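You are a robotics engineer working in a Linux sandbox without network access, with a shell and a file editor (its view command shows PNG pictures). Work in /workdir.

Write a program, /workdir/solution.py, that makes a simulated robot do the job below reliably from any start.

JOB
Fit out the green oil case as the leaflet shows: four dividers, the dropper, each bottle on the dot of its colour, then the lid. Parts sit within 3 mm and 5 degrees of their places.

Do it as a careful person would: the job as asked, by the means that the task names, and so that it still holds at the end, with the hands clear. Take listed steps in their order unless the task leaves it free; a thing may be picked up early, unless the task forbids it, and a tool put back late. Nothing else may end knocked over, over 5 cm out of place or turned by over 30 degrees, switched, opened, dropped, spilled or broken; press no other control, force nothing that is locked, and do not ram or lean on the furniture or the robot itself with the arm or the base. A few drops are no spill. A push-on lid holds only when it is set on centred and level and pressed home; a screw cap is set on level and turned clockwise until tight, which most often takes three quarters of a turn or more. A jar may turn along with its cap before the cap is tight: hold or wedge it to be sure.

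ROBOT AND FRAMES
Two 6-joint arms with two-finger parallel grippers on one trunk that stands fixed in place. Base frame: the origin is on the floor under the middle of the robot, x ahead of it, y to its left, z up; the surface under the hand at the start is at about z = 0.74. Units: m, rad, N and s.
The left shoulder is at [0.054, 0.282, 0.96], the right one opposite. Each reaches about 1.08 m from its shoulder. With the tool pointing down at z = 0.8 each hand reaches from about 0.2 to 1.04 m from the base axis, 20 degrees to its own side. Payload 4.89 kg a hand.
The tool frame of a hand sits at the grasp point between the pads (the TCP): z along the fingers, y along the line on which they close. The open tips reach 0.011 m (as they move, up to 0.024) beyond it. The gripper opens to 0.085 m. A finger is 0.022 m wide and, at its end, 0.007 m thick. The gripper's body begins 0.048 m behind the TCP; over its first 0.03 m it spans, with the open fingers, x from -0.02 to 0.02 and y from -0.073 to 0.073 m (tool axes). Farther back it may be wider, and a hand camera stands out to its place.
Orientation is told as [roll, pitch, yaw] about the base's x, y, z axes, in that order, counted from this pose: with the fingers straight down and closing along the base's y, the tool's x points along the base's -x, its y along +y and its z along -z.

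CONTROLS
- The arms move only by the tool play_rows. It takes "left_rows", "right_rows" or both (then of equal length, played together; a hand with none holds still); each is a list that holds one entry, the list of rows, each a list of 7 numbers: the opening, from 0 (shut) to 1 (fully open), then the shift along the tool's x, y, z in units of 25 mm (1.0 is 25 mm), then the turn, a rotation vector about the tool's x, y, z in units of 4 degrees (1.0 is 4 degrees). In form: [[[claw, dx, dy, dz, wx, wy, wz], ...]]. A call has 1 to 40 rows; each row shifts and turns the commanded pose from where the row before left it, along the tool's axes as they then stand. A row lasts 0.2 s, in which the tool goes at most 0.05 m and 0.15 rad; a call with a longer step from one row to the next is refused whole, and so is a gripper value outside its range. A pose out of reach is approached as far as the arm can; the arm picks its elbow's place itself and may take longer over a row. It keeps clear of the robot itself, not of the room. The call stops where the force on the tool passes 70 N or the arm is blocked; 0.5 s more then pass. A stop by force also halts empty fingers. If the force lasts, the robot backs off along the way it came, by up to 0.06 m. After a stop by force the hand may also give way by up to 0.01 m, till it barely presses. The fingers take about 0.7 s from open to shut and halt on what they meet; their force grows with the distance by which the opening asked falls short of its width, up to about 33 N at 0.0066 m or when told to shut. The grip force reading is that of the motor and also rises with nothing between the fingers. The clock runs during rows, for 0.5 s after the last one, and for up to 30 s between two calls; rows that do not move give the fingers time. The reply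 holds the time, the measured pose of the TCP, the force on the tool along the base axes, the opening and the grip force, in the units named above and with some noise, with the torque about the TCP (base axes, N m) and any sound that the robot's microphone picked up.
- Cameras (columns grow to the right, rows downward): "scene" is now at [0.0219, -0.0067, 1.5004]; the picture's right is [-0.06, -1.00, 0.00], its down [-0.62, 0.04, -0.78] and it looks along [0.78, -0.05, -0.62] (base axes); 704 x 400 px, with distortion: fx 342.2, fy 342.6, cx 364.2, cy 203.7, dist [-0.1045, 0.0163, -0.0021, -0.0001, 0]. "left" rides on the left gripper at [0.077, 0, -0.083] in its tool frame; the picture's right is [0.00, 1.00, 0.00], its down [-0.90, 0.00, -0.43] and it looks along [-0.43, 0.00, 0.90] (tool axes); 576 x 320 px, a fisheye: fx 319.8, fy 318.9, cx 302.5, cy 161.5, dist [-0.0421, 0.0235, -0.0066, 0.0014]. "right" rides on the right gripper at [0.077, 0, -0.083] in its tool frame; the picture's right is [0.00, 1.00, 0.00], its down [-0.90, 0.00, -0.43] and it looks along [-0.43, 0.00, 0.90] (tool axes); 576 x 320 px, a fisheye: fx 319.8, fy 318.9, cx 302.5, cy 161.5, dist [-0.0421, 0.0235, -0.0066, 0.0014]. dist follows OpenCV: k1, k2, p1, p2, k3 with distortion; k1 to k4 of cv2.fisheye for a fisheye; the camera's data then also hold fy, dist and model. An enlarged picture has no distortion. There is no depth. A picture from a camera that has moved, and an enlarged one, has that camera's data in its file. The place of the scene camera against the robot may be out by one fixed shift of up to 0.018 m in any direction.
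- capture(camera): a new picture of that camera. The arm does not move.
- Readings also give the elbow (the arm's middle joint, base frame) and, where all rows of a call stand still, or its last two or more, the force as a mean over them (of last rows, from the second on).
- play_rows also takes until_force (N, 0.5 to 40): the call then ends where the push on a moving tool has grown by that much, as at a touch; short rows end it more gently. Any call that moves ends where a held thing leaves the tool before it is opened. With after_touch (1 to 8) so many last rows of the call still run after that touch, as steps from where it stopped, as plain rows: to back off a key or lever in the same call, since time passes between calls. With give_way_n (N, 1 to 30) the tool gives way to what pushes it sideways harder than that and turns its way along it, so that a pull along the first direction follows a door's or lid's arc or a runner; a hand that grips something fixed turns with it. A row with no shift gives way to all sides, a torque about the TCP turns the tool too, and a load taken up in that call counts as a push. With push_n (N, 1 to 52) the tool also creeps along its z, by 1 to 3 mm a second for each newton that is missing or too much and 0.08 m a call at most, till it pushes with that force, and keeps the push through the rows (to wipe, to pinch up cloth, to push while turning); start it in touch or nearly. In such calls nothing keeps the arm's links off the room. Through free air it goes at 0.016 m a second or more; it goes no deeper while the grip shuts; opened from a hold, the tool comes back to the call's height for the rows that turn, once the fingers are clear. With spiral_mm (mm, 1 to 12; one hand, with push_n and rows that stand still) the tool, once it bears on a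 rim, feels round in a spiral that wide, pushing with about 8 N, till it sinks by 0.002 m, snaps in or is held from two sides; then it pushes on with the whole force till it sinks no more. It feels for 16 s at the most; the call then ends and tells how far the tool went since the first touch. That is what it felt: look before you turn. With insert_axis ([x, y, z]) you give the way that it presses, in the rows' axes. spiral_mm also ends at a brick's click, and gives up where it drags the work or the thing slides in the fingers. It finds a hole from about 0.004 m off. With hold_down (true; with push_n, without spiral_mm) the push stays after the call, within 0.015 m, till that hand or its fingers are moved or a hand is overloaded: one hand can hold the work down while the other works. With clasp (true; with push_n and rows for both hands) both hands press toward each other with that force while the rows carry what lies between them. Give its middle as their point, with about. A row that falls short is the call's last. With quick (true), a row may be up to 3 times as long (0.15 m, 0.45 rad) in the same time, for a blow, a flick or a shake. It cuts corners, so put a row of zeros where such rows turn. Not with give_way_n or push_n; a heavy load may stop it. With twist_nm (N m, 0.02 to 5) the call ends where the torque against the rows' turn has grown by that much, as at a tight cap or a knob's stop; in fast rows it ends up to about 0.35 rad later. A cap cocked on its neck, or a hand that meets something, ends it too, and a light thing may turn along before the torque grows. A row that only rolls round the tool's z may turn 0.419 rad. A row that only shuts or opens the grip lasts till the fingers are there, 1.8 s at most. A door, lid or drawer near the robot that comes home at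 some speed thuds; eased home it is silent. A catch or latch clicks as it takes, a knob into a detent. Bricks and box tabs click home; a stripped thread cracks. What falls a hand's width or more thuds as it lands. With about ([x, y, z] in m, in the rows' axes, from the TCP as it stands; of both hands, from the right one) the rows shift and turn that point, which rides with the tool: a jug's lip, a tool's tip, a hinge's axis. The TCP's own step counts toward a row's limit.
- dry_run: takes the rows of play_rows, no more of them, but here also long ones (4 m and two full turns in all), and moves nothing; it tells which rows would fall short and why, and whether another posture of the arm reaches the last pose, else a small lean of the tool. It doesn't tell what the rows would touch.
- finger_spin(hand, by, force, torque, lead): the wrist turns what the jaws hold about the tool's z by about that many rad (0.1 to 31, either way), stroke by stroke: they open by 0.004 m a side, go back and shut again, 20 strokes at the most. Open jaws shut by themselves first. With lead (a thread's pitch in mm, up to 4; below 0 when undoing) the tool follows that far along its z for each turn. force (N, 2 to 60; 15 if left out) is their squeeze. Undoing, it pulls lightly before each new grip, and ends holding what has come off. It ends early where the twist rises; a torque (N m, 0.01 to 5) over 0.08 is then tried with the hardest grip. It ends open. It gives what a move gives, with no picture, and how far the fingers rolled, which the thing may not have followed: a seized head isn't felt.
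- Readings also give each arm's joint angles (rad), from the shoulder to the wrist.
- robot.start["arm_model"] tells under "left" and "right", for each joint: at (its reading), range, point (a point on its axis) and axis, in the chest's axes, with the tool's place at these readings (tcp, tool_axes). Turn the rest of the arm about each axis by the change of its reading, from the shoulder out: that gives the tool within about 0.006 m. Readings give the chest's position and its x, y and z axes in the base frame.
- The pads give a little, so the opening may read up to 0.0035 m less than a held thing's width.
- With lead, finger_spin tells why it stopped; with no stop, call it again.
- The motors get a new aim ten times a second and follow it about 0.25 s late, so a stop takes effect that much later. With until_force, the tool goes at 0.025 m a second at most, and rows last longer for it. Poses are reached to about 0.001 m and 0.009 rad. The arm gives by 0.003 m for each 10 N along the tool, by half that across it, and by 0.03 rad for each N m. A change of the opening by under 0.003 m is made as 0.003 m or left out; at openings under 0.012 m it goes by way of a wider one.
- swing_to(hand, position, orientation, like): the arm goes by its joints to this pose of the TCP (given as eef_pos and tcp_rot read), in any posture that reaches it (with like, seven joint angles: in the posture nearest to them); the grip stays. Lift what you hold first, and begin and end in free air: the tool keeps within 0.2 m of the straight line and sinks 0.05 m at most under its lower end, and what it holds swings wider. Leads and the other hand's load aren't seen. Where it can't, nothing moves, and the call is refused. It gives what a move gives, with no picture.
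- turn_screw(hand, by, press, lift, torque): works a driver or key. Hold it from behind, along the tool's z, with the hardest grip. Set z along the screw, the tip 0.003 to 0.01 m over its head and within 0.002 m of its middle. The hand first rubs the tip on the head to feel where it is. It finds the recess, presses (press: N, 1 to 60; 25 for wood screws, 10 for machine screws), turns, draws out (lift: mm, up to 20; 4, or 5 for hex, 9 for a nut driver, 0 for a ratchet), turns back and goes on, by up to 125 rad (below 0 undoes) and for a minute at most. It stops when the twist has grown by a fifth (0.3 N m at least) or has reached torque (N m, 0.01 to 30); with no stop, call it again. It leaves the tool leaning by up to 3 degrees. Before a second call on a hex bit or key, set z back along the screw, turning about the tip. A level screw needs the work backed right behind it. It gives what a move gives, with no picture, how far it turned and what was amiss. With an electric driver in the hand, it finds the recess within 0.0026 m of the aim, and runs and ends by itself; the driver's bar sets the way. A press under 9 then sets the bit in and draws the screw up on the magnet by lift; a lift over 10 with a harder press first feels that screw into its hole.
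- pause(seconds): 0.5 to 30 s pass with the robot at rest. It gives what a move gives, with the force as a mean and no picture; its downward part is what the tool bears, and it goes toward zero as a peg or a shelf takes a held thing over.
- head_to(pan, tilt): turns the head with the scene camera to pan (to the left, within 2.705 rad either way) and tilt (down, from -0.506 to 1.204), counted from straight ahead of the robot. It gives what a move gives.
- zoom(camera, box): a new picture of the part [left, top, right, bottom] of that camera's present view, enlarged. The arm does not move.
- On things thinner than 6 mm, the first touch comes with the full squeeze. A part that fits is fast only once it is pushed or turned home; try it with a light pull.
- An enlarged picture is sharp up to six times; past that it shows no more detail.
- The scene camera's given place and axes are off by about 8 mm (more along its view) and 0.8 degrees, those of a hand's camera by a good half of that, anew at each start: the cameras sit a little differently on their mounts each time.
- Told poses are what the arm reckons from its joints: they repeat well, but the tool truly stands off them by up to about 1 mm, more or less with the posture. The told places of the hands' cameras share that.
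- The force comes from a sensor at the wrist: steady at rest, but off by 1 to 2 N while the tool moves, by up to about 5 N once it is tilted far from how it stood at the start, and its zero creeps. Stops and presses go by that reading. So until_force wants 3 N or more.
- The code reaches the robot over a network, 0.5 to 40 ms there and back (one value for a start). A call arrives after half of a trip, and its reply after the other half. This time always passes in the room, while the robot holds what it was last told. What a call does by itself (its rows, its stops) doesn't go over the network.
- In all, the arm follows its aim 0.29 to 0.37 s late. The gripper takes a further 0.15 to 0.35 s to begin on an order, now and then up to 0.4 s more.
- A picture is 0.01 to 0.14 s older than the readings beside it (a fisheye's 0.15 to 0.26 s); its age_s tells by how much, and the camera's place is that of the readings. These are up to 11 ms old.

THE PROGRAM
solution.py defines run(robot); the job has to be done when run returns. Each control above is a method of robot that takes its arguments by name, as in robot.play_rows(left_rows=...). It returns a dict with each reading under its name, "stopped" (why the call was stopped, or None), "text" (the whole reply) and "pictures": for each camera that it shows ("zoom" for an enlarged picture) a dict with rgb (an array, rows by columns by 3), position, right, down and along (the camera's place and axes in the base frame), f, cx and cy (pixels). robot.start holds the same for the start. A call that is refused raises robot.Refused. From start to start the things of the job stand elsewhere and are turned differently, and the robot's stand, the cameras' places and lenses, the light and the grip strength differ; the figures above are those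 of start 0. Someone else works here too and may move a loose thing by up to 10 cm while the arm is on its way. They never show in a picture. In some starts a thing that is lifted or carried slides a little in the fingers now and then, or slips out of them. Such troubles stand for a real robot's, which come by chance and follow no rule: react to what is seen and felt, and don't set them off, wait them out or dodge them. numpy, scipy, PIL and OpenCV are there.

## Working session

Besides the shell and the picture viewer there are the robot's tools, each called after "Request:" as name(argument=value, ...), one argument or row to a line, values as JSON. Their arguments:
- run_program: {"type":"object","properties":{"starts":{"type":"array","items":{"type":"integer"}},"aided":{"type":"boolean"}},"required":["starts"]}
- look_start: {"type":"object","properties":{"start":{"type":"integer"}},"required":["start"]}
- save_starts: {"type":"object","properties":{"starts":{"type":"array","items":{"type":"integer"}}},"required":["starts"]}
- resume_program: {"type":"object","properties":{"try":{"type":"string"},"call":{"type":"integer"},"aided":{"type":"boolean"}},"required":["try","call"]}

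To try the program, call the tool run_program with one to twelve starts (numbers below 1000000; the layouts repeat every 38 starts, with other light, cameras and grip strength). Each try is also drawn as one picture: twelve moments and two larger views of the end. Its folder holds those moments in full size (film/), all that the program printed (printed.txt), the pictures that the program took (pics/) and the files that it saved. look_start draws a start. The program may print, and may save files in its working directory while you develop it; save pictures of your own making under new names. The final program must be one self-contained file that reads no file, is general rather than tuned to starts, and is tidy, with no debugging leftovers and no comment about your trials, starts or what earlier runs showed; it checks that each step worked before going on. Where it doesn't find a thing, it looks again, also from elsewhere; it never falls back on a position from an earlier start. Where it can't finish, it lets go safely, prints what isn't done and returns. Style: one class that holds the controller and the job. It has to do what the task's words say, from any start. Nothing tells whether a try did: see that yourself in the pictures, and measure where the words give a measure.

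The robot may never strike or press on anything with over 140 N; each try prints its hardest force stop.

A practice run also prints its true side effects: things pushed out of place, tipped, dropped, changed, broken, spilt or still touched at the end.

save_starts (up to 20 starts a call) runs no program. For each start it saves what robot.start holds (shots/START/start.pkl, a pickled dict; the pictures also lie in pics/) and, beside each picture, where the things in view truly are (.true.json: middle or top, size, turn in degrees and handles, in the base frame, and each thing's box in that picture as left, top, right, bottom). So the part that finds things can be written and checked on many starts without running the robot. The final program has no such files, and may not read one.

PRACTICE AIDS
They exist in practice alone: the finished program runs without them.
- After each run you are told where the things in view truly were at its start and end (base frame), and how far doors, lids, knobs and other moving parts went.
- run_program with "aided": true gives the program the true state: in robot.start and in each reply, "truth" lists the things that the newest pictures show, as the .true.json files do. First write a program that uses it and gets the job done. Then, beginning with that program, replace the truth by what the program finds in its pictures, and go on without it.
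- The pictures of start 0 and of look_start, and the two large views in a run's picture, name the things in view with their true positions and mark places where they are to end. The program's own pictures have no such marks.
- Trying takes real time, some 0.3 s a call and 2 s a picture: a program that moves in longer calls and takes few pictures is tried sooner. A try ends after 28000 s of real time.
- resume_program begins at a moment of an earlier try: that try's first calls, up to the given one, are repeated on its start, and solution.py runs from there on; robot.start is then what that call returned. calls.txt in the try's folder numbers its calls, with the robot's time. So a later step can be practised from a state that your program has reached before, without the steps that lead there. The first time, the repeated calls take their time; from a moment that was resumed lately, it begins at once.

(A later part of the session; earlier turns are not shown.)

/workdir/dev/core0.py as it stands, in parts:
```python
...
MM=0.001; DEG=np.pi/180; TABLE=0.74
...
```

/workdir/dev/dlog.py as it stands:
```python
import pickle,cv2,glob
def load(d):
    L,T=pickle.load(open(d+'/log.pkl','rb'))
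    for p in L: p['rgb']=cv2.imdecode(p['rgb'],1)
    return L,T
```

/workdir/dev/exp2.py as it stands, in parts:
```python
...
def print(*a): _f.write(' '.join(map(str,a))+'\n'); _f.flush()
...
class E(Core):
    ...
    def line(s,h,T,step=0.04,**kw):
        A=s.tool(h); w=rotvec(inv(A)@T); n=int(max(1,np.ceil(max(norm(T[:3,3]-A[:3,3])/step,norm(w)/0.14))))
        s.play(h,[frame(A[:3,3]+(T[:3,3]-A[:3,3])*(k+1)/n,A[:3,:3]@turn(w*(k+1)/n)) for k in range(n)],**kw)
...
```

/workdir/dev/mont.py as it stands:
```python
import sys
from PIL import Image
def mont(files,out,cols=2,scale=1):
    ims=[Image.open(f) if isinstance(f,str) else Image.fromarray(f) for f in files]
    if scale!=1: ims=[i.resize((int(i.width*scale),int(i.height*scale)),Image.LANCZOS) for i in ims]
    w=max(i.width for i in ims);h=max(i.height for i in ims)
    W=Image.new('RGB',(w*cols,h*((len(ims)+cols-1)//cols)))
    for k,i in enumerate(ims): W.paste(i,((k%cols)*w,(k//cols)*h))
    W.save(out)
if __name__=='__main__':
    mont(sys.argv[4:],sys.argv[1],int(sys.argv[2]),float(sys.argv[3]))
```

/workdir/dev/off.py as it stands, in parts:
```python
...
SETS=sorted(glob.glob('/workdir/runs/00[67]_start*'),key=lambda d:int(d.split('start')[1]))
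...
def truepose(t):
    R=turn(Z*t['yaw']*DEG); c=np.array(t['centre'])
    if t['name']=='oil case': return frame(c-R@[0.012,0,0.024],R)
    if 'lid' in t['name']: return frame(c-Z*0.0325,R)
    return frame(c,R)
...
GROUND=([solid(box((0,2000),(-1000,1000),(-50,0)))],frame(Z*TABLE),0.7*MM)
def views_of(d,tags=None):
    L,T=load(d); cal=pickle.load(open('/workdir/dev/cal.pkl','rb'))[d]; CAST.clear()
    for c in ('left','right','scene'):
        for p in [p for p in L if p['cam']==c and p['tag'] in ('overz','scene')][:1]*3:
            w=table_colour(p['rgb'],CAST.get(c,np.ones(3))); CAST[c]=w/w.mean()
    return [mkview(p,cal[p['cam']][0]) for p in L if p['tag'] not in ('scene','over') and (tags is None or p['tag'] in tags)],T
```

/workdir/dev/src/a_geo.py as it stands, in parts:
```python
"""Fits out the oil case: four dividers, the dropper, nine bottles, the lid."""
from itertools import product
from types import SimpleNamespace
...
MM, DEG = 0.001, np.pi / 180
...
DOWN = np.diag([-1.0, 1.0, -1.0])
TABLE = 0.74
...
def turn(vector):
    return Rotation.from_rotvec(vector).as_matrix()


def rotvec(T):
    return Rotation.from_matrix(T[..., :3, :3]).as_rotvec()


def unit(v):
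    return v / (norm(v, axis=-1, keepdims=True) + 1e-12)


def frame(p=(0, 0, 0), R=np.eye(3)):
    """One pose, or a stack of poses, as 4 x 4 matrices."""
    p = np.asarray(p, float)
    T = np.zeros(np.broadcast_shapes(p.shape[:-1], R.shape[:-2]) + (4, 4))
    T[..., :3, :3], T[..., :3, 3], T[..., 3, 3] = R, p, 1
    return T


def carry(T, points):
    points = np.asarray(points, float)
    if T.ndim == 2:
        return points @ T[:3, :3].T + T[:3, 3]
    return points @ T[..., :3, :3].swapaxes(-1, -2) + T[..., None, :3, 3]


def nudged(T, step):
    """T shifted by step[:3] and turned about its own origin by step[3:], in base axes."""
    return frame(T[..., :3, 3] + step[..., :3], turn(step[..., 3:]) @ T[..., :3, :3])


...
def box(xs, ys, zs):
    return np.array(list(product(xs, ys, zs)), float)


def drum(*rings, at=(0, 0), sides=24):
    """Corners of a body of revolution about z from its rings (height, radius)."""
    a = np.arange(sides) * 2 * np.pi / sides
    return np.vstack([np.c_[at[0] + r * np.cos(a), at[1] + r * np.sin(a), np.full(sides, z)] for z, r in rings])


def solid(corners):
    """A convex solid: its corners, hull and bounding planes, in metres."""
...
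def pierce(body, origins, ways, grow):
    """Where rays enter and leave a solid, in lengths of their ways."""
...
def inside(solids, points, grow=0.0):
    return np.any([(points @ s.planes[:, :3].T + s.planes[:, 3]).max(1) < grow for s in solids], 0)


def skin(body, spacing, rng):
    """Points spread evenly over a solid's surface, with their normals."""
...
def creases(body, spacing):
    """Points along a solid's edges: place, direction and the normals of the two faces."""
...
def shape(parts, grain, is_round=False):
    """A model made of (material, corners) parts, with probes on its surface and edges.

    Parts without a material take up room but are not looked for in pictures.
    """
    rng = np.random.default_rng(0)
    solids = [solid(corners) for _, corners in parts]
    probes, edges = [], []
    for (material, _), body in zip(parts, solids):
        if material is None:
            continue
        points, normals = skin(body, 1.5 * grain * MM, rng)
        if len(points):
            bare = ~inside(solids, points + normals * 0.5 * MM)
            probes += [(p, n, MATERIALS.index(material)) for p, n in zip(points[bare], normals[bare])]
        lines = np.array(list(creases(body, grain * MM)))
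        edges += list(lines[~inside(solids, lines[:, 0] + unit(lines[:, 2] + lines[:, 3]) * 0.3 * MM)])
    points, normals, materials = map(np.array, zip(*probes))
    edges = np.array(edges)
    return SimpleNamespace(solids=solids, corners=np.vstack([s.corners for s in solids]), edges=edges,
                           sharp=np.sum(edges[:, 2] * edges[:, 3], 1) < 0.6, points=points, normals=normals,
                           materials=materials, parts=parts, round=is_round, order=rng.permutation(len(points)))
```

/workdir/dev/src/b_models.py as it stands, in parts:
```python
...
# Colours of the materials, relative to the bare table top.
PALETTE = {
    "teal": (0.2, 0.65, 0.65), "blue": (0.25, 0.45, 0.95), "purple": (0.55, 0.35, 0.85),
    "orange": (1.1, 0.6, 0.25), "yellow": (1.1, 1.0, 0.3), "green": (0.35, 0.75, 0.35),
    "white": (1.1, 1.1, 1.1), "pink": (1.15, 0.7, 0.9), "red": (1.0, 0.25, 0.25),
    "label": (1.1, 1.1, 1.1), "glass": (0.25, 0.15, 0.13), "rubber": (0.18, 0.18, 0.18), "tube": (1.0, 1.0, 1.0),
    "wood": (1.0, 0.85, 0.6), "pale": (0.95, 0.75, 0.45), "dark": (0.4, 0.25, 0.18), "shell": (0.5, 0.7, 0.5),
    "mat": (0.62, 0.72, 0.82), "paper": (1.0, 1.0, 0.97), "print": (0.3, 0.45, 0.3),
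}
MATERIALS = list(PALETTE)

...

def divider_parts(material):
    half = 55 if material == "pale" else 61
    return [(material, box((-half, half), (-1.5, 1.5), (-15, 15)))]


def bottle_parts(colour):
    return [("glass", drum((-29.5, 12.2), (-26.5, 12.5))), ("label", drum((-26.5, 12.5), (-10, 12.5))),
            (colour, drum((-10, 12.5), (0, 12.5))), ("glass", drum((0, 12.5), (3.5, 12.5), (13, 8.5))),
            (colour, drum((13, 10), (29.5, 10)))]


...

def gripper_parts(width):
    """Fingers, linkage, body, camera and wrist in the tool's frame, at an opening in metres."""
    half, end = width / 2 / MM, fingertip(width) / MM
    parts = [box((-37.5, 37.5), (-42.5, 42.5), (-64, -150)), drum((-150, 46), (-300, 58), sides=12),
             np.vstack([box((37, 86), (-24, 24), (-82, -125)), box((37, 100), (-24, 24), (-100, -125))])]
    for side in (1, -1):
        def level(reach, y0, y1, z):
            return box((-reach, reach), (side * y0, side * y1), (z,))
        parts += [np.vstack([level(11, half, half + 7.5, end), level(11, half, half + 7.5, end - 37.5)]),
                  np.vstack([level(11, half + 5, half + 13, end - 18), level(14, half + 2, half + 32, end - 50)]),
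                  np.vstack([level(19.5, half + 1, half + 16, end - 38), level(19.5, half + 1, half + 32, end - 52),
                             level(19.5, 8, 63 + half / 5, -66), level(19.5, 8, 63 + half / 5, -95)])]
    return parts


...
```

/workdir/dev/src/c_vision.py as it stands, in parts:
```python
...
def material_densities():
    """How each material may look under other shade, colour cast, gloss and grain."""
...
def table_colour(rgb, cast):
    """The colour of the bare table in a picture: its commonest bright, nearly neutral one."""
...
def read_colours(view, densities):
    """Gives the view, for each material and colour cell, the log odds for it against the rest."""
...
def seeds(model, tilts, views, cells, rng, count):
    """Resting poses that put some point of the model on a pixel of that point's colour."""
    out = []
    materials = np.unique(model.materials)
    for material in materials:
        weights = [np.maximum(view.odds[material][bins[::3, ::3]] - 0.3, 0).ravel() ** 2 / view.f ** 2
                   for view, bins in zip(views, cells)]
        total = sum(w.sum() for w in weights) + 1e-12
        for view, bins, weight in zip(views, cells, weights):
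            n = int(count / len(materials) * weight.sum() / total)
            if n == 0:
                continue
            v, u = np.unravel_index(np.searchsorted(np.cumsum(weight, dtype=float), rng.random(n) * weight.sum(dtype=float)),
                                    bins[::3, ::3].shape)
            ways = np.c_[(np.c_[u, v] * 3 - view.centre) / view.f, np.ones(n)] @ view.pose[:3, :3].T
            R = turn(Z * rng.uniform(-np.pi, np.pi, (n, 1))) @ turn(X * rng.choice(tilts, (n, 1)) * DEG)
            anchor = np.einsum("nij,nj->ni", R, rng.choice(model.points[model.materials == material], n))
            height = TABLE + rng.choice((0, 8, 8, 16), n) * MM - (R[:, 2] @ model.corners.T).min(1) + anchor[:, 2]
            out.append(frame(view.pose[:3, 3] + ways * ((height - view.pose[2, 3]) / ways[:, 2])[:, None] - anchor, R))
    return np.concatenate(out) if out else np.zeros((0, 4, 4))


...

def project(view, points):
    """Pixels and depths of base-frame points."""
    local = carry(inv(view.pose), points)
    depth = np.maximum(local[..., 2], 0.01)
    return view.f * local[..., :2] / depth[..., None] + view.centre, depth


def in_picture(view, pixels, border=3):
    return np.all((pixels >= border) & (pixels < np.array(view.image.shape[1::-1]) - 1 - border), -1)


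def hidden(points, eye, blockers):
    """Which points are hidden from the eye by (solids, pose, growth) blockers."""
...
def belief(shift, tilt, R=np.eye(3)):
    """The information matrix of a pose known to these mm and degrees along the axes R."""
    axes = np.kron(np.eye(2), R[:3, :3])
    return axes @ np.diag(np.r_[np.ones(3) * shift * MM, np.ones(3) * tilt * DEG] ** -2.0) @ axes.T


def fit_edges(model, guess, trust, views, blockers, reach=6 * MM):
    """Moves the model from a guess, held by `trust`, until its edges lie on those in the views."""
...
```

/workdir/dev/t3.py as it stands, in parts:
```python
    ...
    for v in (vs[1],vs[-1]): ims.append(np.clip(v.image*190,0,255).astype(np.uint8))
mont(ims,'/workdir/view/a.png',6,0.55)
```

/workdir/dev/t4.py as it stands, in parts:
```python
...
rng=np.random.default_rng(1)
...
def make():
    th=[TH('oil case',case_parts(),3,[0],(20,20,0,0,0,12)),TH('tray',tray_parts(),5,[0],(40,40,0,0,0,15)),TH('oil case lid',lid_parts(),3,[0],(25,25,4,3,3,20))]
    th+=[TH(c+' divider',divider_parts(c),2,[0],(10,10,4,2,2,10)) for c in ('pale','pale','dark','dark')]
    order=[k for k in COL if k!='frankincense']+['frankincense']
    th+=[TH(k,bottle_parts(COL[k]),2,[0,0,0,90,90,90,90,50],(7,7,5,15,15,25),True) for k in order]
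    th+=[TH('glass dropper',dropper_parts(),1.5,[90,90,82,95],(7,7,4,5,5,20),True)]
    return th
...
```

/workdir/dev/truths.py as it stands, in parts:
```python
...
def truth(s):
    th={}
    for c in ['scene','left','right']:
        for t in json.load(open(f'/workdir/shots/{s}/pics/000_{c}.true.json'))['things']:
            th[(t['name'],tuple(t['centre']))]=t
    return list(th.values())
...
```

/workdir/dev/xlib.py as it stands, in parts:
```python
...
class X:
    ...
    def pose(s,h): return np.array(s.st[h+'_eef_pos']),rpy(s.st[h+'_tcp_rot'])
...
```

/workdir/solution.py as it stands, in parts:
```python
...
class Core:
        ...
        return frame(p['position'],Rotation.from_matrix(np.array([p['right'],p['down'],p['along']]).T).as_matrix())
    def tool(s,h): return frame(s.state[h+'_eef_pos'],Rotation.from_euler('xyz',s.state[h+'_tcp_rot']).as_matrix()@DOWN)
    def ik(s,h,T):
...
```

```bash
cd /workdir/dev && cat > t5.py <<'EOF'
from t4 import *
from collections import defaultdict
RES=pickle.load(open('res.pkl','rb')); acc=defaultdict(list); th={t.name:t for t in make()}
for d in SETS:
    vs,T=views_of(d); items=[(th[n],p) for n,p,e in RES[d] if e<4 and 'divider' not in n and 'lid' not in n and n!='tray']
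    for x in T.values():
        if 'divider' in x['name'] or 'lid' in x['name']:
            t=th[x['name']]; r=fit_edges(t.model,truepose(x),belief(1,(3,3,1) if 'lid' in t.name else 0.5),[v for v in vs if v.tag in('div','lid')],[GROUND],4*MM); items.append((t,r.pose))
    if d[-2:] in ('t6','12','37'): items+=[(th[n],p) for n,p,e in RES[d] if n=='tray']
    for t,P in items:
        bl=[GROUND,(t.model.solids,P,-0.3*MM)]+[(k.model.solids,Q,MM) for k,Q in items if Q is not P and k.name!='tray']
        for v in vs:
            k=t.model.order[:400]; pts=carry(P,t.model.points[k]); n=t.model.normals[k]@P[:3,:3].T; px,_=project(v,pts)
            f=np.sum(n*unit(v.pose[:3,3]-pts),1); ok=in_picture(v,px)&(f>rng.random(len(f)))&(f>0.35)
            if ok.sum()<5: continue
            ok[ok]=~hidden(pts[ok],v.pose[:3,3],bl+v.blockers)
            im=cv2.GaussianBlur(v.image,(0,0),0.8); c=im[px[ok,1].round().astype(int),px[ok,0].round().astype(int)]
            for m,cc in zip(t.model.materials[k][ok],c): acc[(MATERIALS[m],t.name if MATERIALS[m] in('shell','wood') else 'dot' if t.name=='oil case' else 'drop' if 'drop' in t.name else '')].append(cc)
pickle.dump(dict(acc),open('colours.pkl','wb'))
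for k in sorted(acc):
    a=np.array(acc[k]); l=a.mean(1); c=a/l[:,None]; m=np.median(c,0); u=unit(m-1); s=(c-1)@u; w=np.cross(u,np.ones(3)/3**.5)
    print(k,len(a),np.round(m*np.median(l),2),'level',np.percentile(l,[10,50,90]).round(2),'sat',np.percentile(s,[10,50,90]).round(2),'side',np.percentile((c-1)@w,[10,90]).round(2))
EOF
python t5.py; python - <<'EOF'
from off import *
ims=[]
vs,T=views_of('/workdir/runs/007_start24',('overz',)); v=vs[-1]
d=[t for t in T.values() if 'divider' in t['name']]; P=frame(np.r_[np.mean([t['centre'] for t in d],0)[:2],0.748],turn(Z*(d[0]['yaw']+90)*DEG))
def ortho(v,P,xr,yr,res,grid=0.01):
    xs=np.arange(*xr,res); ys=np.arange(yr[1],yr[0],-res)
    uv=project(v,carry(P,np.stack(np.broadcast_arrays(ys[:,None],-xs[None,:],0),-1)))[0].astype(np.float32)
    im=cv2.remap(v.rgb,uv,None,cv2.INTER_CUBIC); ov=im.copy()
    for x in np.arange(np.ceil(xr[0]/grid),xr[1]/grid):
        c=int(round((x*grid-xr[0])/res)); cv2.line(ov,(c,0),(c,9999),(0,255,255) if x%5==0 else (0,100,255),1)
        if x%5==0: cv2.putText(im,'%d'%round(-x*grid*1000),(c+2,12),0,0.45,(255,0,0),1)
    for y in np.arange(np.ceil(yr[0]/grid),yr[1]/grid):
        c=int(round((yr[1]-y*grid)/res)); cv2.line(ov,(0,c),(9999,c),(0,255,255) if y%5==0 else (0,100,255),1)
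        if y%5==0: cv2.putText(im,'%d'%round(y*grid*1000),(2,c-2),0,0.45,(255,0,0),1)
    return cv2.addWeighted(im,0.75,ov,0.25,0)
ims.append(ortho(v,P,(-0.15,0.15),(-0.08,0.24),0.0005))
vs,T=views_of('/workdir/runs/007_start37',('overz',)); v=vs[-1]
d=[t for t in T.values() if 'divider' in t['name']]; P=frame(np.r_[np.mean([t['centre'] for t in d],0)[:2],0.748],turn(Z*(d[0]['yaw']+90)*DEG))
ims.append(ortho(v,P,(-0.15,0.15),(-0.08,0.24),0.0005))
P=[p for n,p,e in pickle.load(open('res.pkl','rb'))['/workdir/runs/007_start37'] if n=='tray'][0]
ims.append(ortho(vs[3],P@frame(Z*0.008),(-0.13,0.17),(-0.16,0.16),0.0005))
mont(ims,'/workdir/view/a.png',3)
EOF
```

```text
('blue', '') 624 [0.4  0.64 1.06] level [0.47 0.7  0.87] sat [0.37 0.67 0.77] side [-0.02  0.01]
('blue', 'dot') 106 [0.44 0.55 0.76] level [0.45 0.58 0.75] sat [-0.06  0.4   0.68] side [-0.02  0.02]
('dark', '') 4305 [0.39 0.31 0.26] level [0.16 0.32 0.61] sat [0.09 0.3  0.45] side [-0.02  0.03]
('glass', '') 8243 [0.39 0.32 0.3 ] level [0.23 0.34 0.68] sat [-0.02  0.19  0.55] side [-0.09  0.06]
('green', '') 689 [0.42 0.82 0.44] level [0.4  0.56 0.7 ] sat [0.21 0.57 0.68] side [-0.03  0.05]
('green', 'dot') 324 [0.37 0.73 0.36] level [0.33 0.49 0.6 ] sat [0.45 0.61 0.76] side [-0.04  0.09]
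('label', '') 6912 [1.03 1.02 1.02] level [0.48 1.02 1.39] sat [-0.02  0.01  0.06] side [-0.04  0.03]
('mat', '') 1953 [0.67 0.74 0.81] level [0.46 0.74 0.86] sat [0.1  0.14 0.17] side [-0.01  0.01]
('orange', '') 1882 [1.07 0.64 0.32] level [0.41 0.68 0.9 ] sat [0.41 0.79 0.98] side [-0.04  0.04]
('orange', 'dot') 113 [1.3  0.74 0.31] level [0.67 0.78 0.86] sat [0.78 0.89 1.05] side [-0.06  0.03]
('pale', '') 1522 [0.74 0.59 0.43] level [0.34 0.59 0.87] sat [0.25 0.37 0.49] side [-0.01  0.02]
('pink', '') 1697 [0.98 0.65 0.79] level [0.52 0.81 1.15] sat [0.17 0.29 0.35] side [-0.06  0.03]
('pink', 'dot') 216 [1.19 0.79 0.94] level [0.76 0.97 1.12] sat [0.25 0.29 0.36] side [-0.05  0.03]
('purple', '') 1686 [0.66 0.5  0.89] level [0.38 0.69 0.87] sat [0.23 0.41 0.48] side [-0.04  0.04]
('purple', 'dot') 108 [0.58 0.42 0.68] level [0.32 0.56 0.74] sat [0.1  0.33 0.42] side [-0.16  0.05]
('red', '') 550 [1.03 0.34 0.33] level [0.39 0.57 0.67] sat [0.56 1.   1.15] side [-0.02  0.02]
('rubber', 'drop') 1728 [0.24 0.24 0.25] level [0.14 0.24 0.37] sat [-0.01  0.02  0.08] side [-0.03  0.05]
('shell', 'oil case') 915 [0.56 0.65 0.53] level [0.43 0.58 0.83] sat [0.09 0.14 0.17] side [-0.05  0.19]
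('shell', 'oil case lid') 4441 [0.76 0.93 0.78] level [0.52 0.82 1.02] sat [0.12 0.16 0.18] side [-0.05  0.07]
('teal', '') 2441 [0.28 0.77 0.81] level [0.4  0.62 0.84] sat [0.36 0.68 0.81] side [-0.02  0.03]
('teal', 'dot') 402 [0.29 0.78 0.8 ] level [0.45 0.62 0.8 ] sat [-0.02  0.66  0.77] side [-0.02  0.11]
('tube', 'drop') 1123 [0.99 1.01 1.03] level [0.85 1.01 1.16] sat [0.01 0.03 0.05] side [-0.01  0.01]
('white', '') 1807 [1.19 1.18 1.2 ] level [0.7  1.19 1.48] sat [-0.02  0.01  0.05] side [-0.03  0.02]
('white', 'dot') 113 [1.19 1.16 1.15] level [0.8  1.17 1.32] sat [-0.01  0.03  0.09] side [-0.02  0.01]
('white', 'drop') 870 [1.15 1.15 1.16] level [0.7  1.15 1.36] sat [-0.    0.01  0.02] side [-0.02  0.03]
('wood', 'oil case') 8188 [0.9  0.78 0.6 ] level [0.4  0.76 1.13] sat [0.1  0.27 0.55] side [-0.03  0.08]
('wood', 'oil case lid') 36 [0.75 0.62 0.42] level [0.36 0.6  0.91] sat [0.27 0.4  0.51] side [-0.05  0.03]
('yellow', '') 1479 [1.11 0.98 0.32] level [0.46 0.8  1.05] sat [0.43 0.74 0.89] side [-0.04  0.04]
('yellow', 'dot') 107 [1.15 1.   0.41] level [0.61 0.85 0.98] sat [0.51 0.64 0.81] side [-0.03  0.04]
```

View /workdir/view/a.png

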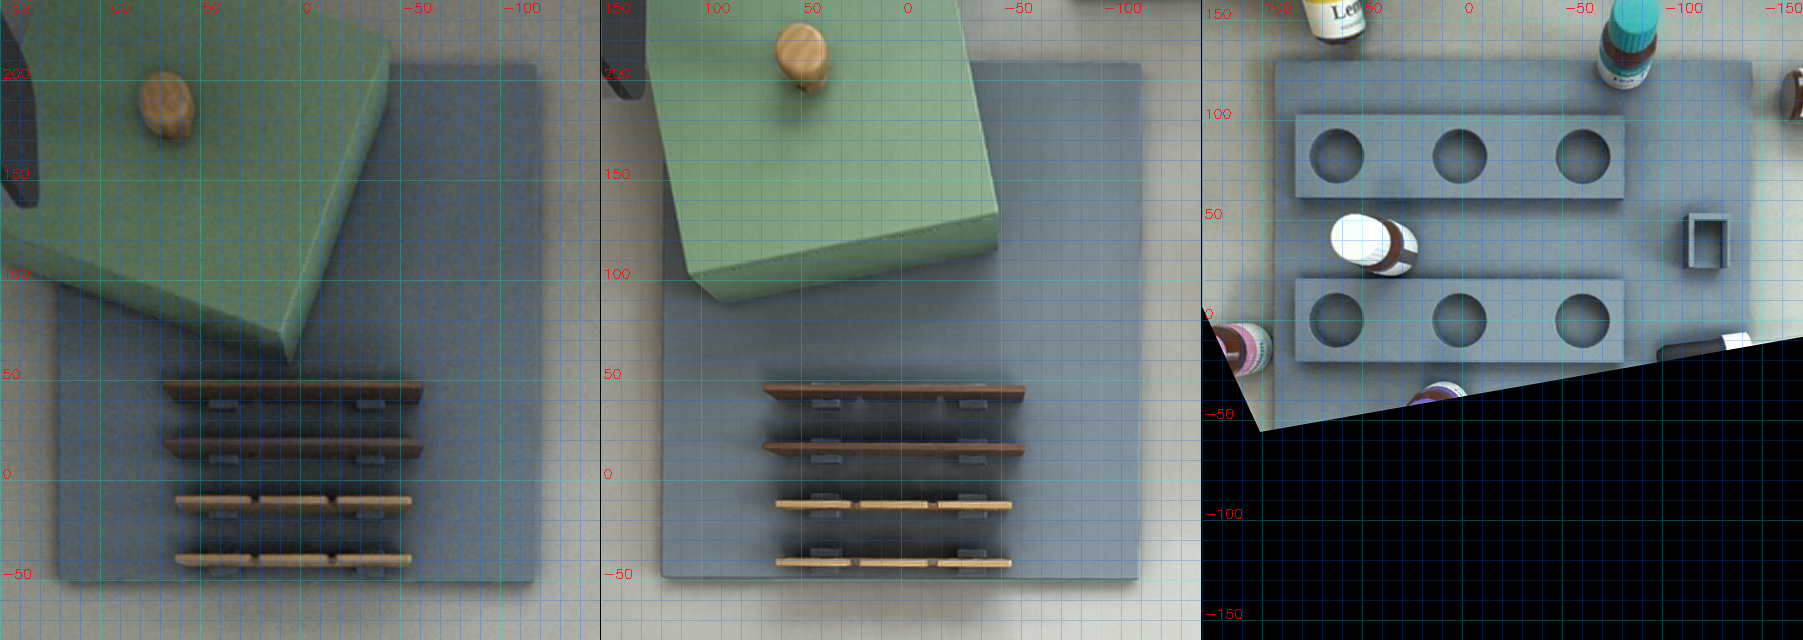

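```bash
cd /workdir/dev && python - <<'EOF'
s=open('src/b_models.py').read()
a=s.index('PALETTE = {'); b=s.index('MATERIALS =')
s=s[:a]+'''PALETTE = {
    "teal": (0.25, 0.75, 0.78), "blue": (0.33, 0.58, 1.03), "purple": (0.62, 0.45, 0.86),
    "orange": (1.12, 0.64, 0.27), "yellow": (1.12, 0.99, 0.28), "green": (0.38, 0.78, 0.38),
    "white": (1.15, 1.15, 1.15), "pink": (1.05, 0.68, 0.84), "red": (1.02, 0.29, 0.28),
    "label": (1.05, 1.04, 1.04), "glass": (0.3, 0.2, 0.17), "rubber": (0.2, 0.2, 0.21), "tube": (1.0, 1.01, 1.03),
    "wood": (0.9, 0.76, 0.54), "pale": (0.78, 0.62, 0.42), "dark": (0.36, 0.26, 0.2), "shell": (0.6, 0.76, 0.6),
    "mat": (0.63, 0.71, 0.79), "paper": (1.0, 1.0, 0.97), "print": (0.36, 0.5, 0.35),
}
'''+s[b:]
a=s.index('def divider_parts'); b=s.index('def bottle_parts')
s=s[:a]+'''def divider_parts(material):
    """A comb: pale ones have their notches up, dark ones down."""
    half, notch, back = (55, 18, -15) if material == "pale" else (61, 20, 15)
    teeth = ((-half, -notch - 1.85), (-notch + 1.85, notch - 1.85), (notch + 1.85, half))
    return ([(material, box((-half, half), (-1.5, 1.5), (0, back)))]
            + [(material, box(xs, (-1.5, 1.5), (0, -back))) for xs in teeth])


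'''+s[b:]
s=s.replace('''def gripper_parts''','''def rack_parts():
    """The mat with the clips that hold the dividers."""
    clips = [box((x - 5.5, x + 5.5), (y - 7, y + 7), (8, 16)) for x in (-120, -93, -66, -39) for y in (-37, 37)]
    return [("mat", corners) for corners in [box((-128.5, 128.5), (-120, 120), (0, 8))] + clips]


def gripper_parts''')
open('src/b_models.py','w').write(s)
s=open('src/a_geo.py').read()
s=s.replace('''        lines = np.array(list(creases(body, grain * MM)))
        edges += list(lines[~inside(solids, lines[:, 0] + unit(lines[:, 2] + lines[:, 3]) * 0.3 * MM)])
''','''        lines = np.array(list(creases(body, grain * MM)))
        place, _, first, second = lines.transpose(1, 0, 2)
        alike = [other for (kind, _), other in zip(parts, solids) if kind == material]
        buried = inside(solids, place + unit(first + second) * 0.3 * MM)
        for a, b in ((first, second), (second, first)):
            buried |= inside(alike, place + a * 0.3 * MM - unit(b - a * np.sum(a * b, 1, keepdims=True)) * 0.15 * MM)
        edges += list(lines[~buried])
''')
open('src/a_geo.py','w').write(s)
EOF
cat > src/d_arm.py <<'EOF'
# ---------------------------------------------------------------- the arms

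HANDS = ("left", "right")
OPEN = 0.0853
UPPER, FORE, SIDE, WRIST, HAND = 0.425, 0.392, 0.134, 0.1, 0.242
SHOULDER = {"left": np.array([0.06, 0.42, 0.96]), "right": np.array([0.06, -0.42, 0.96])}
INWARD = {"left": -1, "right": 1}


def joints(hand, T):
    """Pan, shoulder, elbow, tool pitch, tool roll and spin for tool poses; NaN out of reach."""
    wrist = T[..., :3, 3] - HAND * T[..., :3, 2] - SHOULDER[hand]
    out = np.maximum(norm(wrist[..., :2], axis=-1), SIDE)
    pan = np.arctan2(wrist[..., 1], wrist[..., 0]) - np.arcsin(INWARD[hand] * SIDE / out)
    R = turn(-Z * pan[..., None]) @ T[..., :3, :3]
    pitch = np.arctan2(-R[..., 0, 2], -R[..., 2, 2])
    roll = np.arcsin(np.clip(R[..., 1, 2], -1, 1))
    ahead = np.sqrt(out ** 2 - SIDE ** 2) - WRIST * np.cos(pitch)
    above = wrist[..., 2] + WRIST * np.sin(pitch)
    bend = (ahead ** 2 + above ** 2 - UPPER ** 2 - FORE ** 2) / (2 * UPPER * FORE)
    elbow = np.arccos(np.where(abs(bend) <= 1, bend, np.nan))
    shoulder = np.arctan2(ahead, above) - np.arctan2(FORE * np.sin(elbow), UPPER + FORE * np.cos(elbow))
    rest = (turn(Y * pitch[..., None]) @ turn(X * roll[..., None]) @ DOWN).swapaxes(-1, -2) @ R
    return np.stack([pan, shoulder, elbow, pitch, roll, np.arctan2(rest[..., 1, 0], rest[..., 0, 0])], -1)


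def skeleton(hand, q):
    """The tool's pose at these joints, and the places of the elbow and the three wrist joints."""
    pan, shoulder, elbow, pitch, roll, spin = np.moveaxis(q[..., None], -2, 0)
    plane = turn(Z * pan)
    ahead, aside = plane[..., 0], plane[..., 1] * INWARD[hand] * SIDE
    bend = SHOULDER[hand] + UPPER * (ahead * np.sin(shoulder) + Z * np.cos(shoulder))
    first = bend + FORE * (ahead * np.sin(shoulder + elbow) + Z * np.cos(shoulder + elbow))
    last = first + aside + WRIST * (ahead * np.cos(pitch) - Z * np.sin(pitch))
    R = plane @ turn(Y * pitch) @ turn(X * roll) @ DOWN @ turn(Z * spin)
    return frame(last + HAND * R[..., 2], R), np.stack([bend, first, first + aside, last], -2)


def reachable(q):
    return (q[..., 2] > 0.1) & (q[..., 2] < 2.6) & (abs(q[..., 5]) < 2.88) & (abs(q[..., 3:5]) < 1.1).all(-1)


def arm_solids(hand, tool):
    """Rough solids round the arm's links, in the base frame."""
    bend, first, second, last = skeleton(hand, np.nan_to_num(joints(hand, tool)))[1] / MM
    aside = second - first
    ball = drum((-60, 35), (0, 68), (60, 35), sides=8)
    links = ((SHOULDER[hand] / MM + aside, bend + aside), (bend + aside, bend), (bend, first), (first, second), (second, last))
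    return [solid(np.vstack([a + ball, b + ball])) for a, b in links]


@lru_cache(maxsize=None)
def gripper_points(width_mm):
    """Points over the gripper's surface, stood off from it more the farther they are from the tips."""
    rng, out = np.random.default_rng(0), []
    steps = [(11, 4), (22, 8), (9, 4)] + [(3, 0), (5, 0.5), (8, 2)] * 2
    for corners, (spacing, margin) in zip(gripper_parts(width_mm * MM), steps):
        body = solid(corners)
        points, normals = skin(body, spacing * MM, rng)
        lines = np.array(list(creases(body, spacing * MM)))
        out += [points + normals * margin * MM, lines[:, 0] + unit(lines[:, 2] + lines[:, 3]) * margin * MM, body.corners]
    return np.vstack(out).astype(np.float32)


# ---------------------------------------------------------------- the relief of the table

CELL, CORNER, EXTENT = 1.5 * MM, np.array([0.3, -0.9]), (670, 1200)


def relief(things):
    """The height above the table of the highest of these things, over a grid."""
    heights = np.zeros(EXTENT, np.float32)
    for thing in things:
        for body in thing.model.solids:
            corners = (carry(thing.pose, body.corners)[:, :2] - CORNER) / CELL
            i0, j0 = np.clip(corners.min(0).astype(int), 0, EXTENT)
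            i1, j1 = np.clip(corners.max(0).astype(int) + 2, 0, EXTENT)
            cells = np.mgrid[i0:i1, j0:j1].reshape(2, -1).T
            feet = carry(inv(thing.pose), np.c_[CORNER + cells * CELL, np.full(len(cells), TABLE)])
            enter, leave = pierce(body, feet, thing.pose[2:3, :3], 0.0)
            patch = heights[i0:i1, j0:j1]
            np.maximum(patch, np.where(enter < leave, leave, 0).reshape(patch.shape), out=patch)
    return heights


def widened(heights, margin):
    size = 2 * round(margin / CELL) + 1
    return cv2.dilate(heights, cv2.getStructuringElement(cv2.MORPH_ELLIPSE, (size, size)))


def headroom(maps, poses, points):
    """For each relief and pose, the least height of the points above the relief."""
    out = np.zeros((len(maps), len(poses)))
    for k in range(0, len(poses), 200):
        T = poses[k:k + 200].astype(np.float32)
        x, y, z = (T[:, :3, :3] @ points.T + T[:, :3, 3:]).transpose(1, 0, 2)
        i, j = (np.clip(((v - float(v0)) / CELL + 0.5).astype(np.int32), 0, n - 1) for v, v0, n in zip((x, y), CORNER, EXTENT))
        for row, heights in zip(out, maps):
            row[k:k + 200] = (z - heights.take(i * EXTENT[1] + j)).min(1) - TABLE
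    return out


EOF
sed -i 's/^from itertools import product/from functools import lru_cache\nfrom itertools import product/' src/a_geo.py
cat > src/e_ctl.py <<'EOF'
class Trouble(Exception):
    """A step did not work out and may be tried again."""


class CaseFitter:
    """The controller of the two arms and the job itself."""

    def __init__(self, robot):
        self.robot = robot
        self.state = robot.start
        self.rng = np.random.default_rng(0)
        self.densities = material_densities()
        self.lens = dict(robot.start["pictures"])
        self.mount = {hand: inv(self.tool(hand)) @ told_pose(self.lens[hand]) for hand in HANDS}
        self.correction = {camera: np.eye(4) for camera in self.lens}
        self.cast = {camera: np.ones(3) for camera in self.lens}
        self.opening = {hand: OPEN for hand in HANDS}
        self.held = {hand: None for hand in HANDS}
        self.things = []

    # ------------------------------------------------------------ moving

    def tool(self, hand):
        R = Rotation.from_euler("xyz", self.state[hand + "_tcp_rot"]).as_matrix() @ DOWN
        return frame(self.state[hand + "_eef_pos"], R)

    def width(self, hand):
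        return self.state[hand + "_width"]

    def play(self, hand, poses, rest=2, **guards):
        """Leads the tool through poses, one row each; tells why it was stopped, if it was."""
        steps = [inv(a) @ b for a, b in zip([self.tool(hand), *poses], poses)]
        rows = [[*(step[:3, 3] / 0.025), *(rotvec(step) / (4 * DEG))] for step in steps] + [[0] * 6] * rest
        rows = np.c_[np.full(len(rows), min(1, self.opening[hand] / OPEN)), rows].tolist()
        for k in range(0, len(rows), 40):
            self.state = self.robot.play_rows(**{hand + "_rows": [rows[k:k + 40]]}, **guards)
            if self.state["stopped"]:
                break
        thing = self.held[hand]
        if thing is not None:
            thing.pose = self.tool(hand) @ thing.in_hand
            if self.width(hand) < thing.gripped / 2:
                self.held[hand] = None
                thing.found = False
                raise Trouble(f"the {thing.name} slipped out of the fingers")
        return self.state["stopped"]

    def slide(self, hand, goal, step=0.03, **options):
        """Moves the tool along a straight line."""
        start = self.tool(hand)
        way = np.r_[goal[:3, 3] - start[:3, 3], rotvec(goal @ inv(start))]
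        count = int(max(norm(way[:3]) / step, norm(way[3:]) / 0.12)) + 1
        return self.play(hand, [nudged(start, way * (k + 1) / count) for k in range(count)], **options)

    def align(self, hand, goal):
        """Brings the tool onto a pose as closely as the arm's steps allow."""
        for _ in range(3):
            off = inv(self.tool(hand)) @ goal
            if norm(off[:3, 3]) < 0.6 * MM and norm(rotvec(off)) < 0.005:
                return
            if self.slide(hand, goal, 0.02):
                raise Trouble("the hand was stopped on its way")

    def travel(self, hand, goal):
        """Swings the arm to a pose, lifted on the way as high as it takes to clear everything."""
        self.make_room(hand)
        start, end = joints(hand, self.tool(hand)), joints(hand, goal)
        if np.isnan(start[2]):
            start = joints(hand, nudged(self.tool(hand), np.r_[-3 * MM * X, 0, 0, 0]))
        if np.isnan([start, end]).any():
            raise Trouble("a pose is out of reach")
        heights = [widened(self.relief(self.held[hand]), 0.015)]
        points = self.bulk(hand)
        share = np.linspace(0, 1, 40)[:, None]
        way = start + (end - start) * share
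        lift = np.zeros(len(way))
        for _ in range(40):
            poses, links = skeleton(hand, way - lift[:, None] * np.eye(6)[1])
            low = np.minimum(headroom(heights, poses, points)[0], self.wrist_room(heights[0], links)) < 0.015
            if not low.any():
                break
            lift += 0.015 * low
        lift = np.max(lift[None] - 0.5 * abs(share - share.T), 1)
        way = np.vstack([start, way - lift[:, None] * np.eye(6)[1], end])
        poses = skeleton(hand, way)[0]
        effort = np.maximum(norm(np.diff(poses[:, :3, 3], axis=0), axis=1) / 0.042,
                            norm(rotvec(inv(poses[:-1]) @ poses[1:]), axis=1) / 0.125)
        effort = np.r_[0, np.cumsum(effort + 1e-9)]
        stops = np.linspace(0, effort[-1], int(effort[-1]) + 2)[1:]
        if self.play(hand, list(skeleton(hand, np.array([np.interp(stops, effort, q) for q in way.T]).T)[0])):
            raise Trouble("the arm was stopped on its way")

    def bulk(self, hand):
        """Points on the gripper and on what it holds, in the tool's frame."""
        points = [gripper_points(round(max(self.width(hand), self.opening[hand]) / MM))[::2]]
        thing = self.held[hand]
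        if thing is not None:
            points += [carry(thing.in_hand, p) for p in (thing.model.corners, thing.model.points[thing.model.order[:600]])]
        return np.vstack(points).astype(np.float32)

    @staticmethod
    def wrist_room(heights, links):
        """How far the wrist's housings stay above a relief."""
        ball = (drum((-66, 0), (-58, 32), (-35, 56), (0, 66), sides=12) * MM).astype(np.float32)
        return headroom([heights], frame(links[:, 1:].reshape(-1, 3)), ball).reshape(-1, 3).min(1)

    def relief(self, *without):
        return relief([thing for thing in self.things if thing.pose is not None
                       and not any(thing is other for other in without)])

    def make_room(self, hand):
        """Parks the other arm before this one goes out over the table."""
        other = HANDS[1 - HANDS.index(hand)]
        if self.held[other] is None and self.tool(other)[0, 3] > 0.4 > self.tool(hand)[0, 3]:
            self.park(other)

    def park(self, hand):
        self.travel(hand, frame((0.36, -0.38 * INWARD[hand], 1.0), DOWN))

    def set_fingers(self, hand, opening):
        self.opening[hand] = min(opening, OPEN)
        self.play(hand, [], rest=4)

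    # ------------------------------------------------------------ seeing

    def camera_pose(self, camera):
        return told_pose(self.lens[camera]) if camera == "scene" else self.tool(camera) @ self.mount[camera]

    def look(self, camera, points):
        """An enlarged picture of the part of a camera's view that holds these points."""
        lens = self.lens[camera]
        x, y, z = carry(inv(self.camera_pose(camera)), points).T
        off = np.arctan2(np.hypot(x, y), z)
        if camera == "scene":
            off = np.tan(off) * (1 + lens["dist"][0] * np.tan(off) ** 2 + lens["dist"][1] * np.tan(off) ** 4)
        pixels = unit(np.c_[x, y]) * off[:, None] * lens["f"] + (lens["cx"], lens["cy"])
        size = np.array(lens["rgb"].shape[1::-1])
        low, high = np.clip(pixels.min(0) - 10, 0, size), np.clip(pixels.max(0) + 10, 0, size)
        span = np.clip(high - low, (110, 90), (400, 320))
        low = np.clip((low + high - span) / 2, 0, size - span)
        picture = self.robot.zoom(camera=camera, box=np.r_[low, low + span].round().tolist())["pictures"]["zoom"]
        return self.view_of(camera, picture)

    def view_of(self, camera, picture):
        white = table_colour(picture["rgb"], self.cast[camera])
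        self.cast[camera] = 0.7 * self.cast[camera] + 0.3 * white / white.mean()
        view = SimpleNamespace(camera=camera, image=(picture["rgb"] / white).astype(np.float32), f=picture["f"],
                               centre=np.array([picture["cx"], picture["cy"]]), told=told_pose(picture), blockers=[],
                               carrier=np.eye(4) if camera == "scene" else self.tool(camera))
        self.correct(view)
        for hand in HANDS:
            solids = [solid(corners) for corners in gripper_parts(self.width(hand))]
            view.blockers.append((solids[3:] if hand == camera else solids[:2] + solids[3:], self.tool(hand), 0.8 * MM))
            if hand != camera:
                view.blockers.append((arm_solids(hand, self.tool(hand)), np.eye(4), 0.0))
        read_colours(view, self.densities)
        return view

    def correct(self, view):
        view.pose = view.carrier @ self.correction[view.camera] @ inv(view.carrier) @ view.told

    def peer(self, hand, point, distance, yaw=0.0, slant=25.0, aside=0.0):
        """Puts a hand's camera where it looks at a point, as near to the asked way as the arm can.

        The yaw counts from the arm's direction; `aside` shifts the camera across its line of sight.
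        """
        ahead = np.arctan2(*(point - SHOULDER[hand])[1::-1])
        yaws, leans, backs = np.array(list(product((0, -15, 15, -30, 30), np.arange(0, 46, 5), (1, 1.15, 1.3, 1.6)))).T
        R = turn(Z * ahead) @ turn(-Y * leans[:, None] * DEG) @ turn(Z * (yaw + yaws[:, None]) * DEG)
        R = R @ turn(-Y * (slant - 25) * DEG) @ DOWN
        eye = np.c_[np.full(len(R), aside), np.zeros(len(R)), distance * backs]
        poses = frame(point - np.einsum("nij,nj->ni", R, carry(self.mount[hand], eye)), R)
        q = joints(hand, poses)
        clear = headroom([widened(self.relief(self.held[hand]), 0.02)], poses, self.bulk(hand))[0] > 0.03
        cost = np.where(reachable(q) & (q[:, 2] > 0.3) & clear, abs(yaws) / 2 + leans + 70 * backs, np.inf)
        if np.isinf(cost.min()):
            return False
        self.travel(hand, poses[cost.argmin()])
        return True

EOF
python - <<'EOF'
s=open('/workdir/dev/src/c_vision.py').read()
s=s.replace('''def project(view, points):''','''def told_pose(picture):
    axes = np.array([picture["right"], picture["down"], picture["along"]]).T
    return frame(picture["position"], Rotation.from_matrix(axes).as_matrix())


def project(view, points):''',1)
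open('/workdir/dev/src/c_vision.py','w').write(s)
EOF
cat > collect2.py <<'EOF'

import pickle
def ring(p,r): return np.array(p)+drum((0,r/MM),sides=8)*MM
class Dev(CaseFitter):
    def view_of(self,camera,picture):
        v=super().view_of(camera,picture)
        p={k:x for k,x in picture.items() if k!='rgb'}; p.update(rgb=cv2.imencode('.png',picture['rgb'])[1],cam=camera,tag=self.tag,state={k:x for k,x in self.state.items() if k not in('pictures','truth')})
        self.log.append(p); return v
def run(robot):
    s=Dev(robot); s.log=[]; truth={}
    z=robot.zoom
    def zoom(**k):
        r=z(**k)
        for t in r['truth']: truth[t['name']+(str(round(t['centre'][0],2)) if 'divider' in t['name'] else '')]=t
        return r
    s.robot=SimpleNamespace(zoom=zoom,play_rows=robot.play_rows)
    for h in HANDS: s.park(h)
    s.state=robot.head_to(pan=0,tilt=0.7); s.lens['scene']=robot.capture(camera='scene')['pictures']['scene']
    s.tag='scene'
    for y in (0.33,0,-0.33): s.look('scene',box((540,1100),(y/MM-190,y/MM+190),(740,800))*MM)
    s.tag='leaf'; s.look('scene',box((1000,1100),(-330,330),(740,1050))*MM)
    c=np.array(truth['oil case']['centre']); K=c+box((-90,90),(-90,90),(-24,24))*MM
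    for h in HANDS:
        g=INWARD[h]; s.tag='case'
        for d,yaw,slant,aside in ((0.24,-60*g,20,0),(0.24,0,25,0.09),(0.24,0,25,-0.09),(0.36,0,25,0),(0.24,70*g,20,0)):
            if s.peer(h,c,d,yaw,slant,aside): s.look(h,K)
        s.tag='over'
        for p,yaw,slant in ((((0.93,-0.2),20,20),((0.95,-0.4),-20,20),((0.7,-0.38),-10,10),((0.7,-0.15),10,10)) if h=='right' else (((0.85,0.25),-25,15),((0.85,0.4),15,15))):
            p=np.r_[p,0.76]
            if s.peer(h,p,0.38,yaw,slant): s.look(h,ring(p,0.25))
        s.park(h)
    pickle.dump((s.log,truth,{k:{a:b for a,b in v.items() if a!='rgb'} for k,v in s.lens.items()},s.mount),open('log.pkl','wb'))
EOF
cd /workdir && cat dev/src/[a-e]_*.py dev/collect2.py > solution.py && python -c "
from solution import *
T=frame([0.7,-0.2,0.9],turn([0.2,0.3,1.0])@DOWN)
for h in HANDS: q=joints(h,T); print(q,abs(skeleton(h,q)[0]-T).max())
print(len(gripper_points(30)))
import pickle; s=pickle.load(open('shots/0/start.pkl','rb')); print({k:v for k,v in s['pictures']['scene'].items() if k!='rgb'})"
```

```text
[-0.5744826          nan         nan  0.30727961 -0.16059555 -1.55998655] nan
[ 0.1082554   0.70135014  1.19041027  0.33972353  0.0643582  -0.91321279] 2.220446049250313e-16
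2940
{'position': array([ 0.0219, -0.0067,  1.5004]), 'right': array([-0.0621, -0.9981,  0.    ]), 'down': array([-0.6237,  0.0388, -0.7807]), 'along': array([ 0.7792, -0.0485, -0.6249]), 'f': 342.2, 'cx': 364.2, 'cy': 203.7, 'fy': 342.6, 'dist': array([-1.045e-01,  1.630e-02, -2.100e-03, -1.000e-04,  0.000e+00]), 'model': 'radial', 'age_s': 0.111}
```

Request:
run_program(
  starts=[12],
  aided=true,
)

```text
start 12: the program ran to its end; ended at 62 s after 42 calls; force stops 0; side effects: none; picture: runs/011_start12/film.png
truly, at the start (base frame, m): oil case middle [0.856, -0.094, 0.764], turned -71.0 degrees; pale divider middle [0.731, 0.153, 0.763], turned -89.0 degrees; dark divider middle [0.785, 0.154, 0.763], turned -89.0 degrees; pale divider middle [0.704, 0.152, 0.763], turned -89.0 degrees; dark divider middle [0.758, 0.153, 0.763], turned -89.0 degrees; glass dropper middle [0.823, -0.407, 0.764], turned -176.0 degrees; lavender bottle middle [0.995, -0.473, 0.752], turned -92.0 degrees; eucalyptus bottle middle [0.694, -0.485, 0.777], turned 157.0 degrees; tea tree bottle middle [0.977, -0.286, 0.768], turned 117.0 degrees; peppermint bottle middle [0.587, -0.315, 0.77], turned -135.0 degrees; lemon bottle middle [0.991, -0.359, 0.753], turned -87.0 degrees; mandarin bottle middle [0.909, -0.471, 0.777], turned 150.0 degrees; clove bottle middle [0.637, -0.315, 0.77], turned 179.0 degrees; geranium bottle middle [0.902, -0.204, 0.752], turned 180.0 degrees; frankincense bottle middle [0.998, -0.427, 0.752], turned -90.0 degrees; oil case lid middle [0.932, 0.236, 0.779], turned -92.0 degrees
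truly, at the end (base frame, m): oil case middle [0.856, -0.094, 0.764], turned -71.0 degrees; pale divider middle [0.731, 0.153, 0.763], turned -89.0 degrees; dark divider middle [0.785, 0.154, 0.763], turned -89.0 degrees; pale divider middle [0.704, 0.152, 0.763], turned -89.0 degrees; dark divider middle [0.758, 0.153, 0.763], turned -89.0 degrees; glass dropper middle [0.823, -0.407, 0.764], turned -176.0 degrees; lavender bottle middle [0.995, -0.473, 0.752], turned -92.0 degrees; eucalyptus bottle middle [0.694, -0.485, 0.777], turned 157.0 degrees; tea tree bottle middle [0.977, -0.286, 0.768], turned 117.0 degrees; peppermint bottle middle [0.587, -0.315, 0.77], turned -135.0 degrees; lemon bottle middle [0.991, -0.359, 0.753], turned -87.0 degrees; mandarin bottle middle [0.909, -0.471, 0.777], turned 150.0 degrees; clove bottle middle [0.637, -0.315, 0.77], turned 179.0 degrees; geranium bottle middle [0.902, -0.204, 0.752], turned 180.0 degrees; frankincense bottle middle [0.998, -0.427, 0.752], turned -90.0 degrees; oil case lid middle [0.932, 0.236, 0.779], turned -92.0 degrees
```

```bash
cd /workdir/dev
python - <<'EOF'
import pickle,cv2
from mont import mont
L,T,lens,mount=pickle.load(open('/workdir/runs/011_start12/log.pkl','rb'))
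ims=[cv2.imdecode(p['rgb'],1) for p in L]
print([(p['tag'],p['cam'],i.shape[:2],round(p['f']),round(p['cx']),round(p['cy'])) for p,i in zip(L,ims)])
mont(ims,'/workdir/view/a.png',5,0.55)
cv2.imwrite('/workdir/view/b.png',cv2.resize(ims[3],None,fx=2,fy=2,interpolation=cv2.INTER_CUBIC)[...,::-1])
EOF
```

```text
[('scene', 'scene', (397, 704), 819, 651, 132), ('scene', 'scene', (397, 704), 848, 352, 133), ('scene', 'scene', (397, 704), 819, 54, 132), ('leaf', 'scene', (397, 704), 999, 352, 376), ('case', 'left', (576, 576), 424, 254, 303), ('case', 'left', (576, 576), 418, 94, 319), ('case', 'left', (576, 576), 375, 501, 320), ('case', 'left', (576, 576), 666, 304, 319), ('case', 'left', (576, 576), 482, 331, 305), ('over', 'left', (576, 576), 358, 293, 291), ('over', 'left', (576, 576), 368, 301, 291), ('case', 'right', (576, 576), 403, 294, 295), ('case', 'right', (576, 576), 387, 63, 325), ('case', 'right', (576, 576), 436, 479, 306), ('case', 'right', (576, 576), 710, 269, 308), ('case', 'right', (576, 576), 532, 278, 299), ('over', 'right', (576, 576), 360, 266, 300), ('over', 'right', (576, 576), 359, 282, 296), ('over', 'right', (576, 576), 358, 287, 291), ('over', 'right', (576, 576), 364, 278, 291)]
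```

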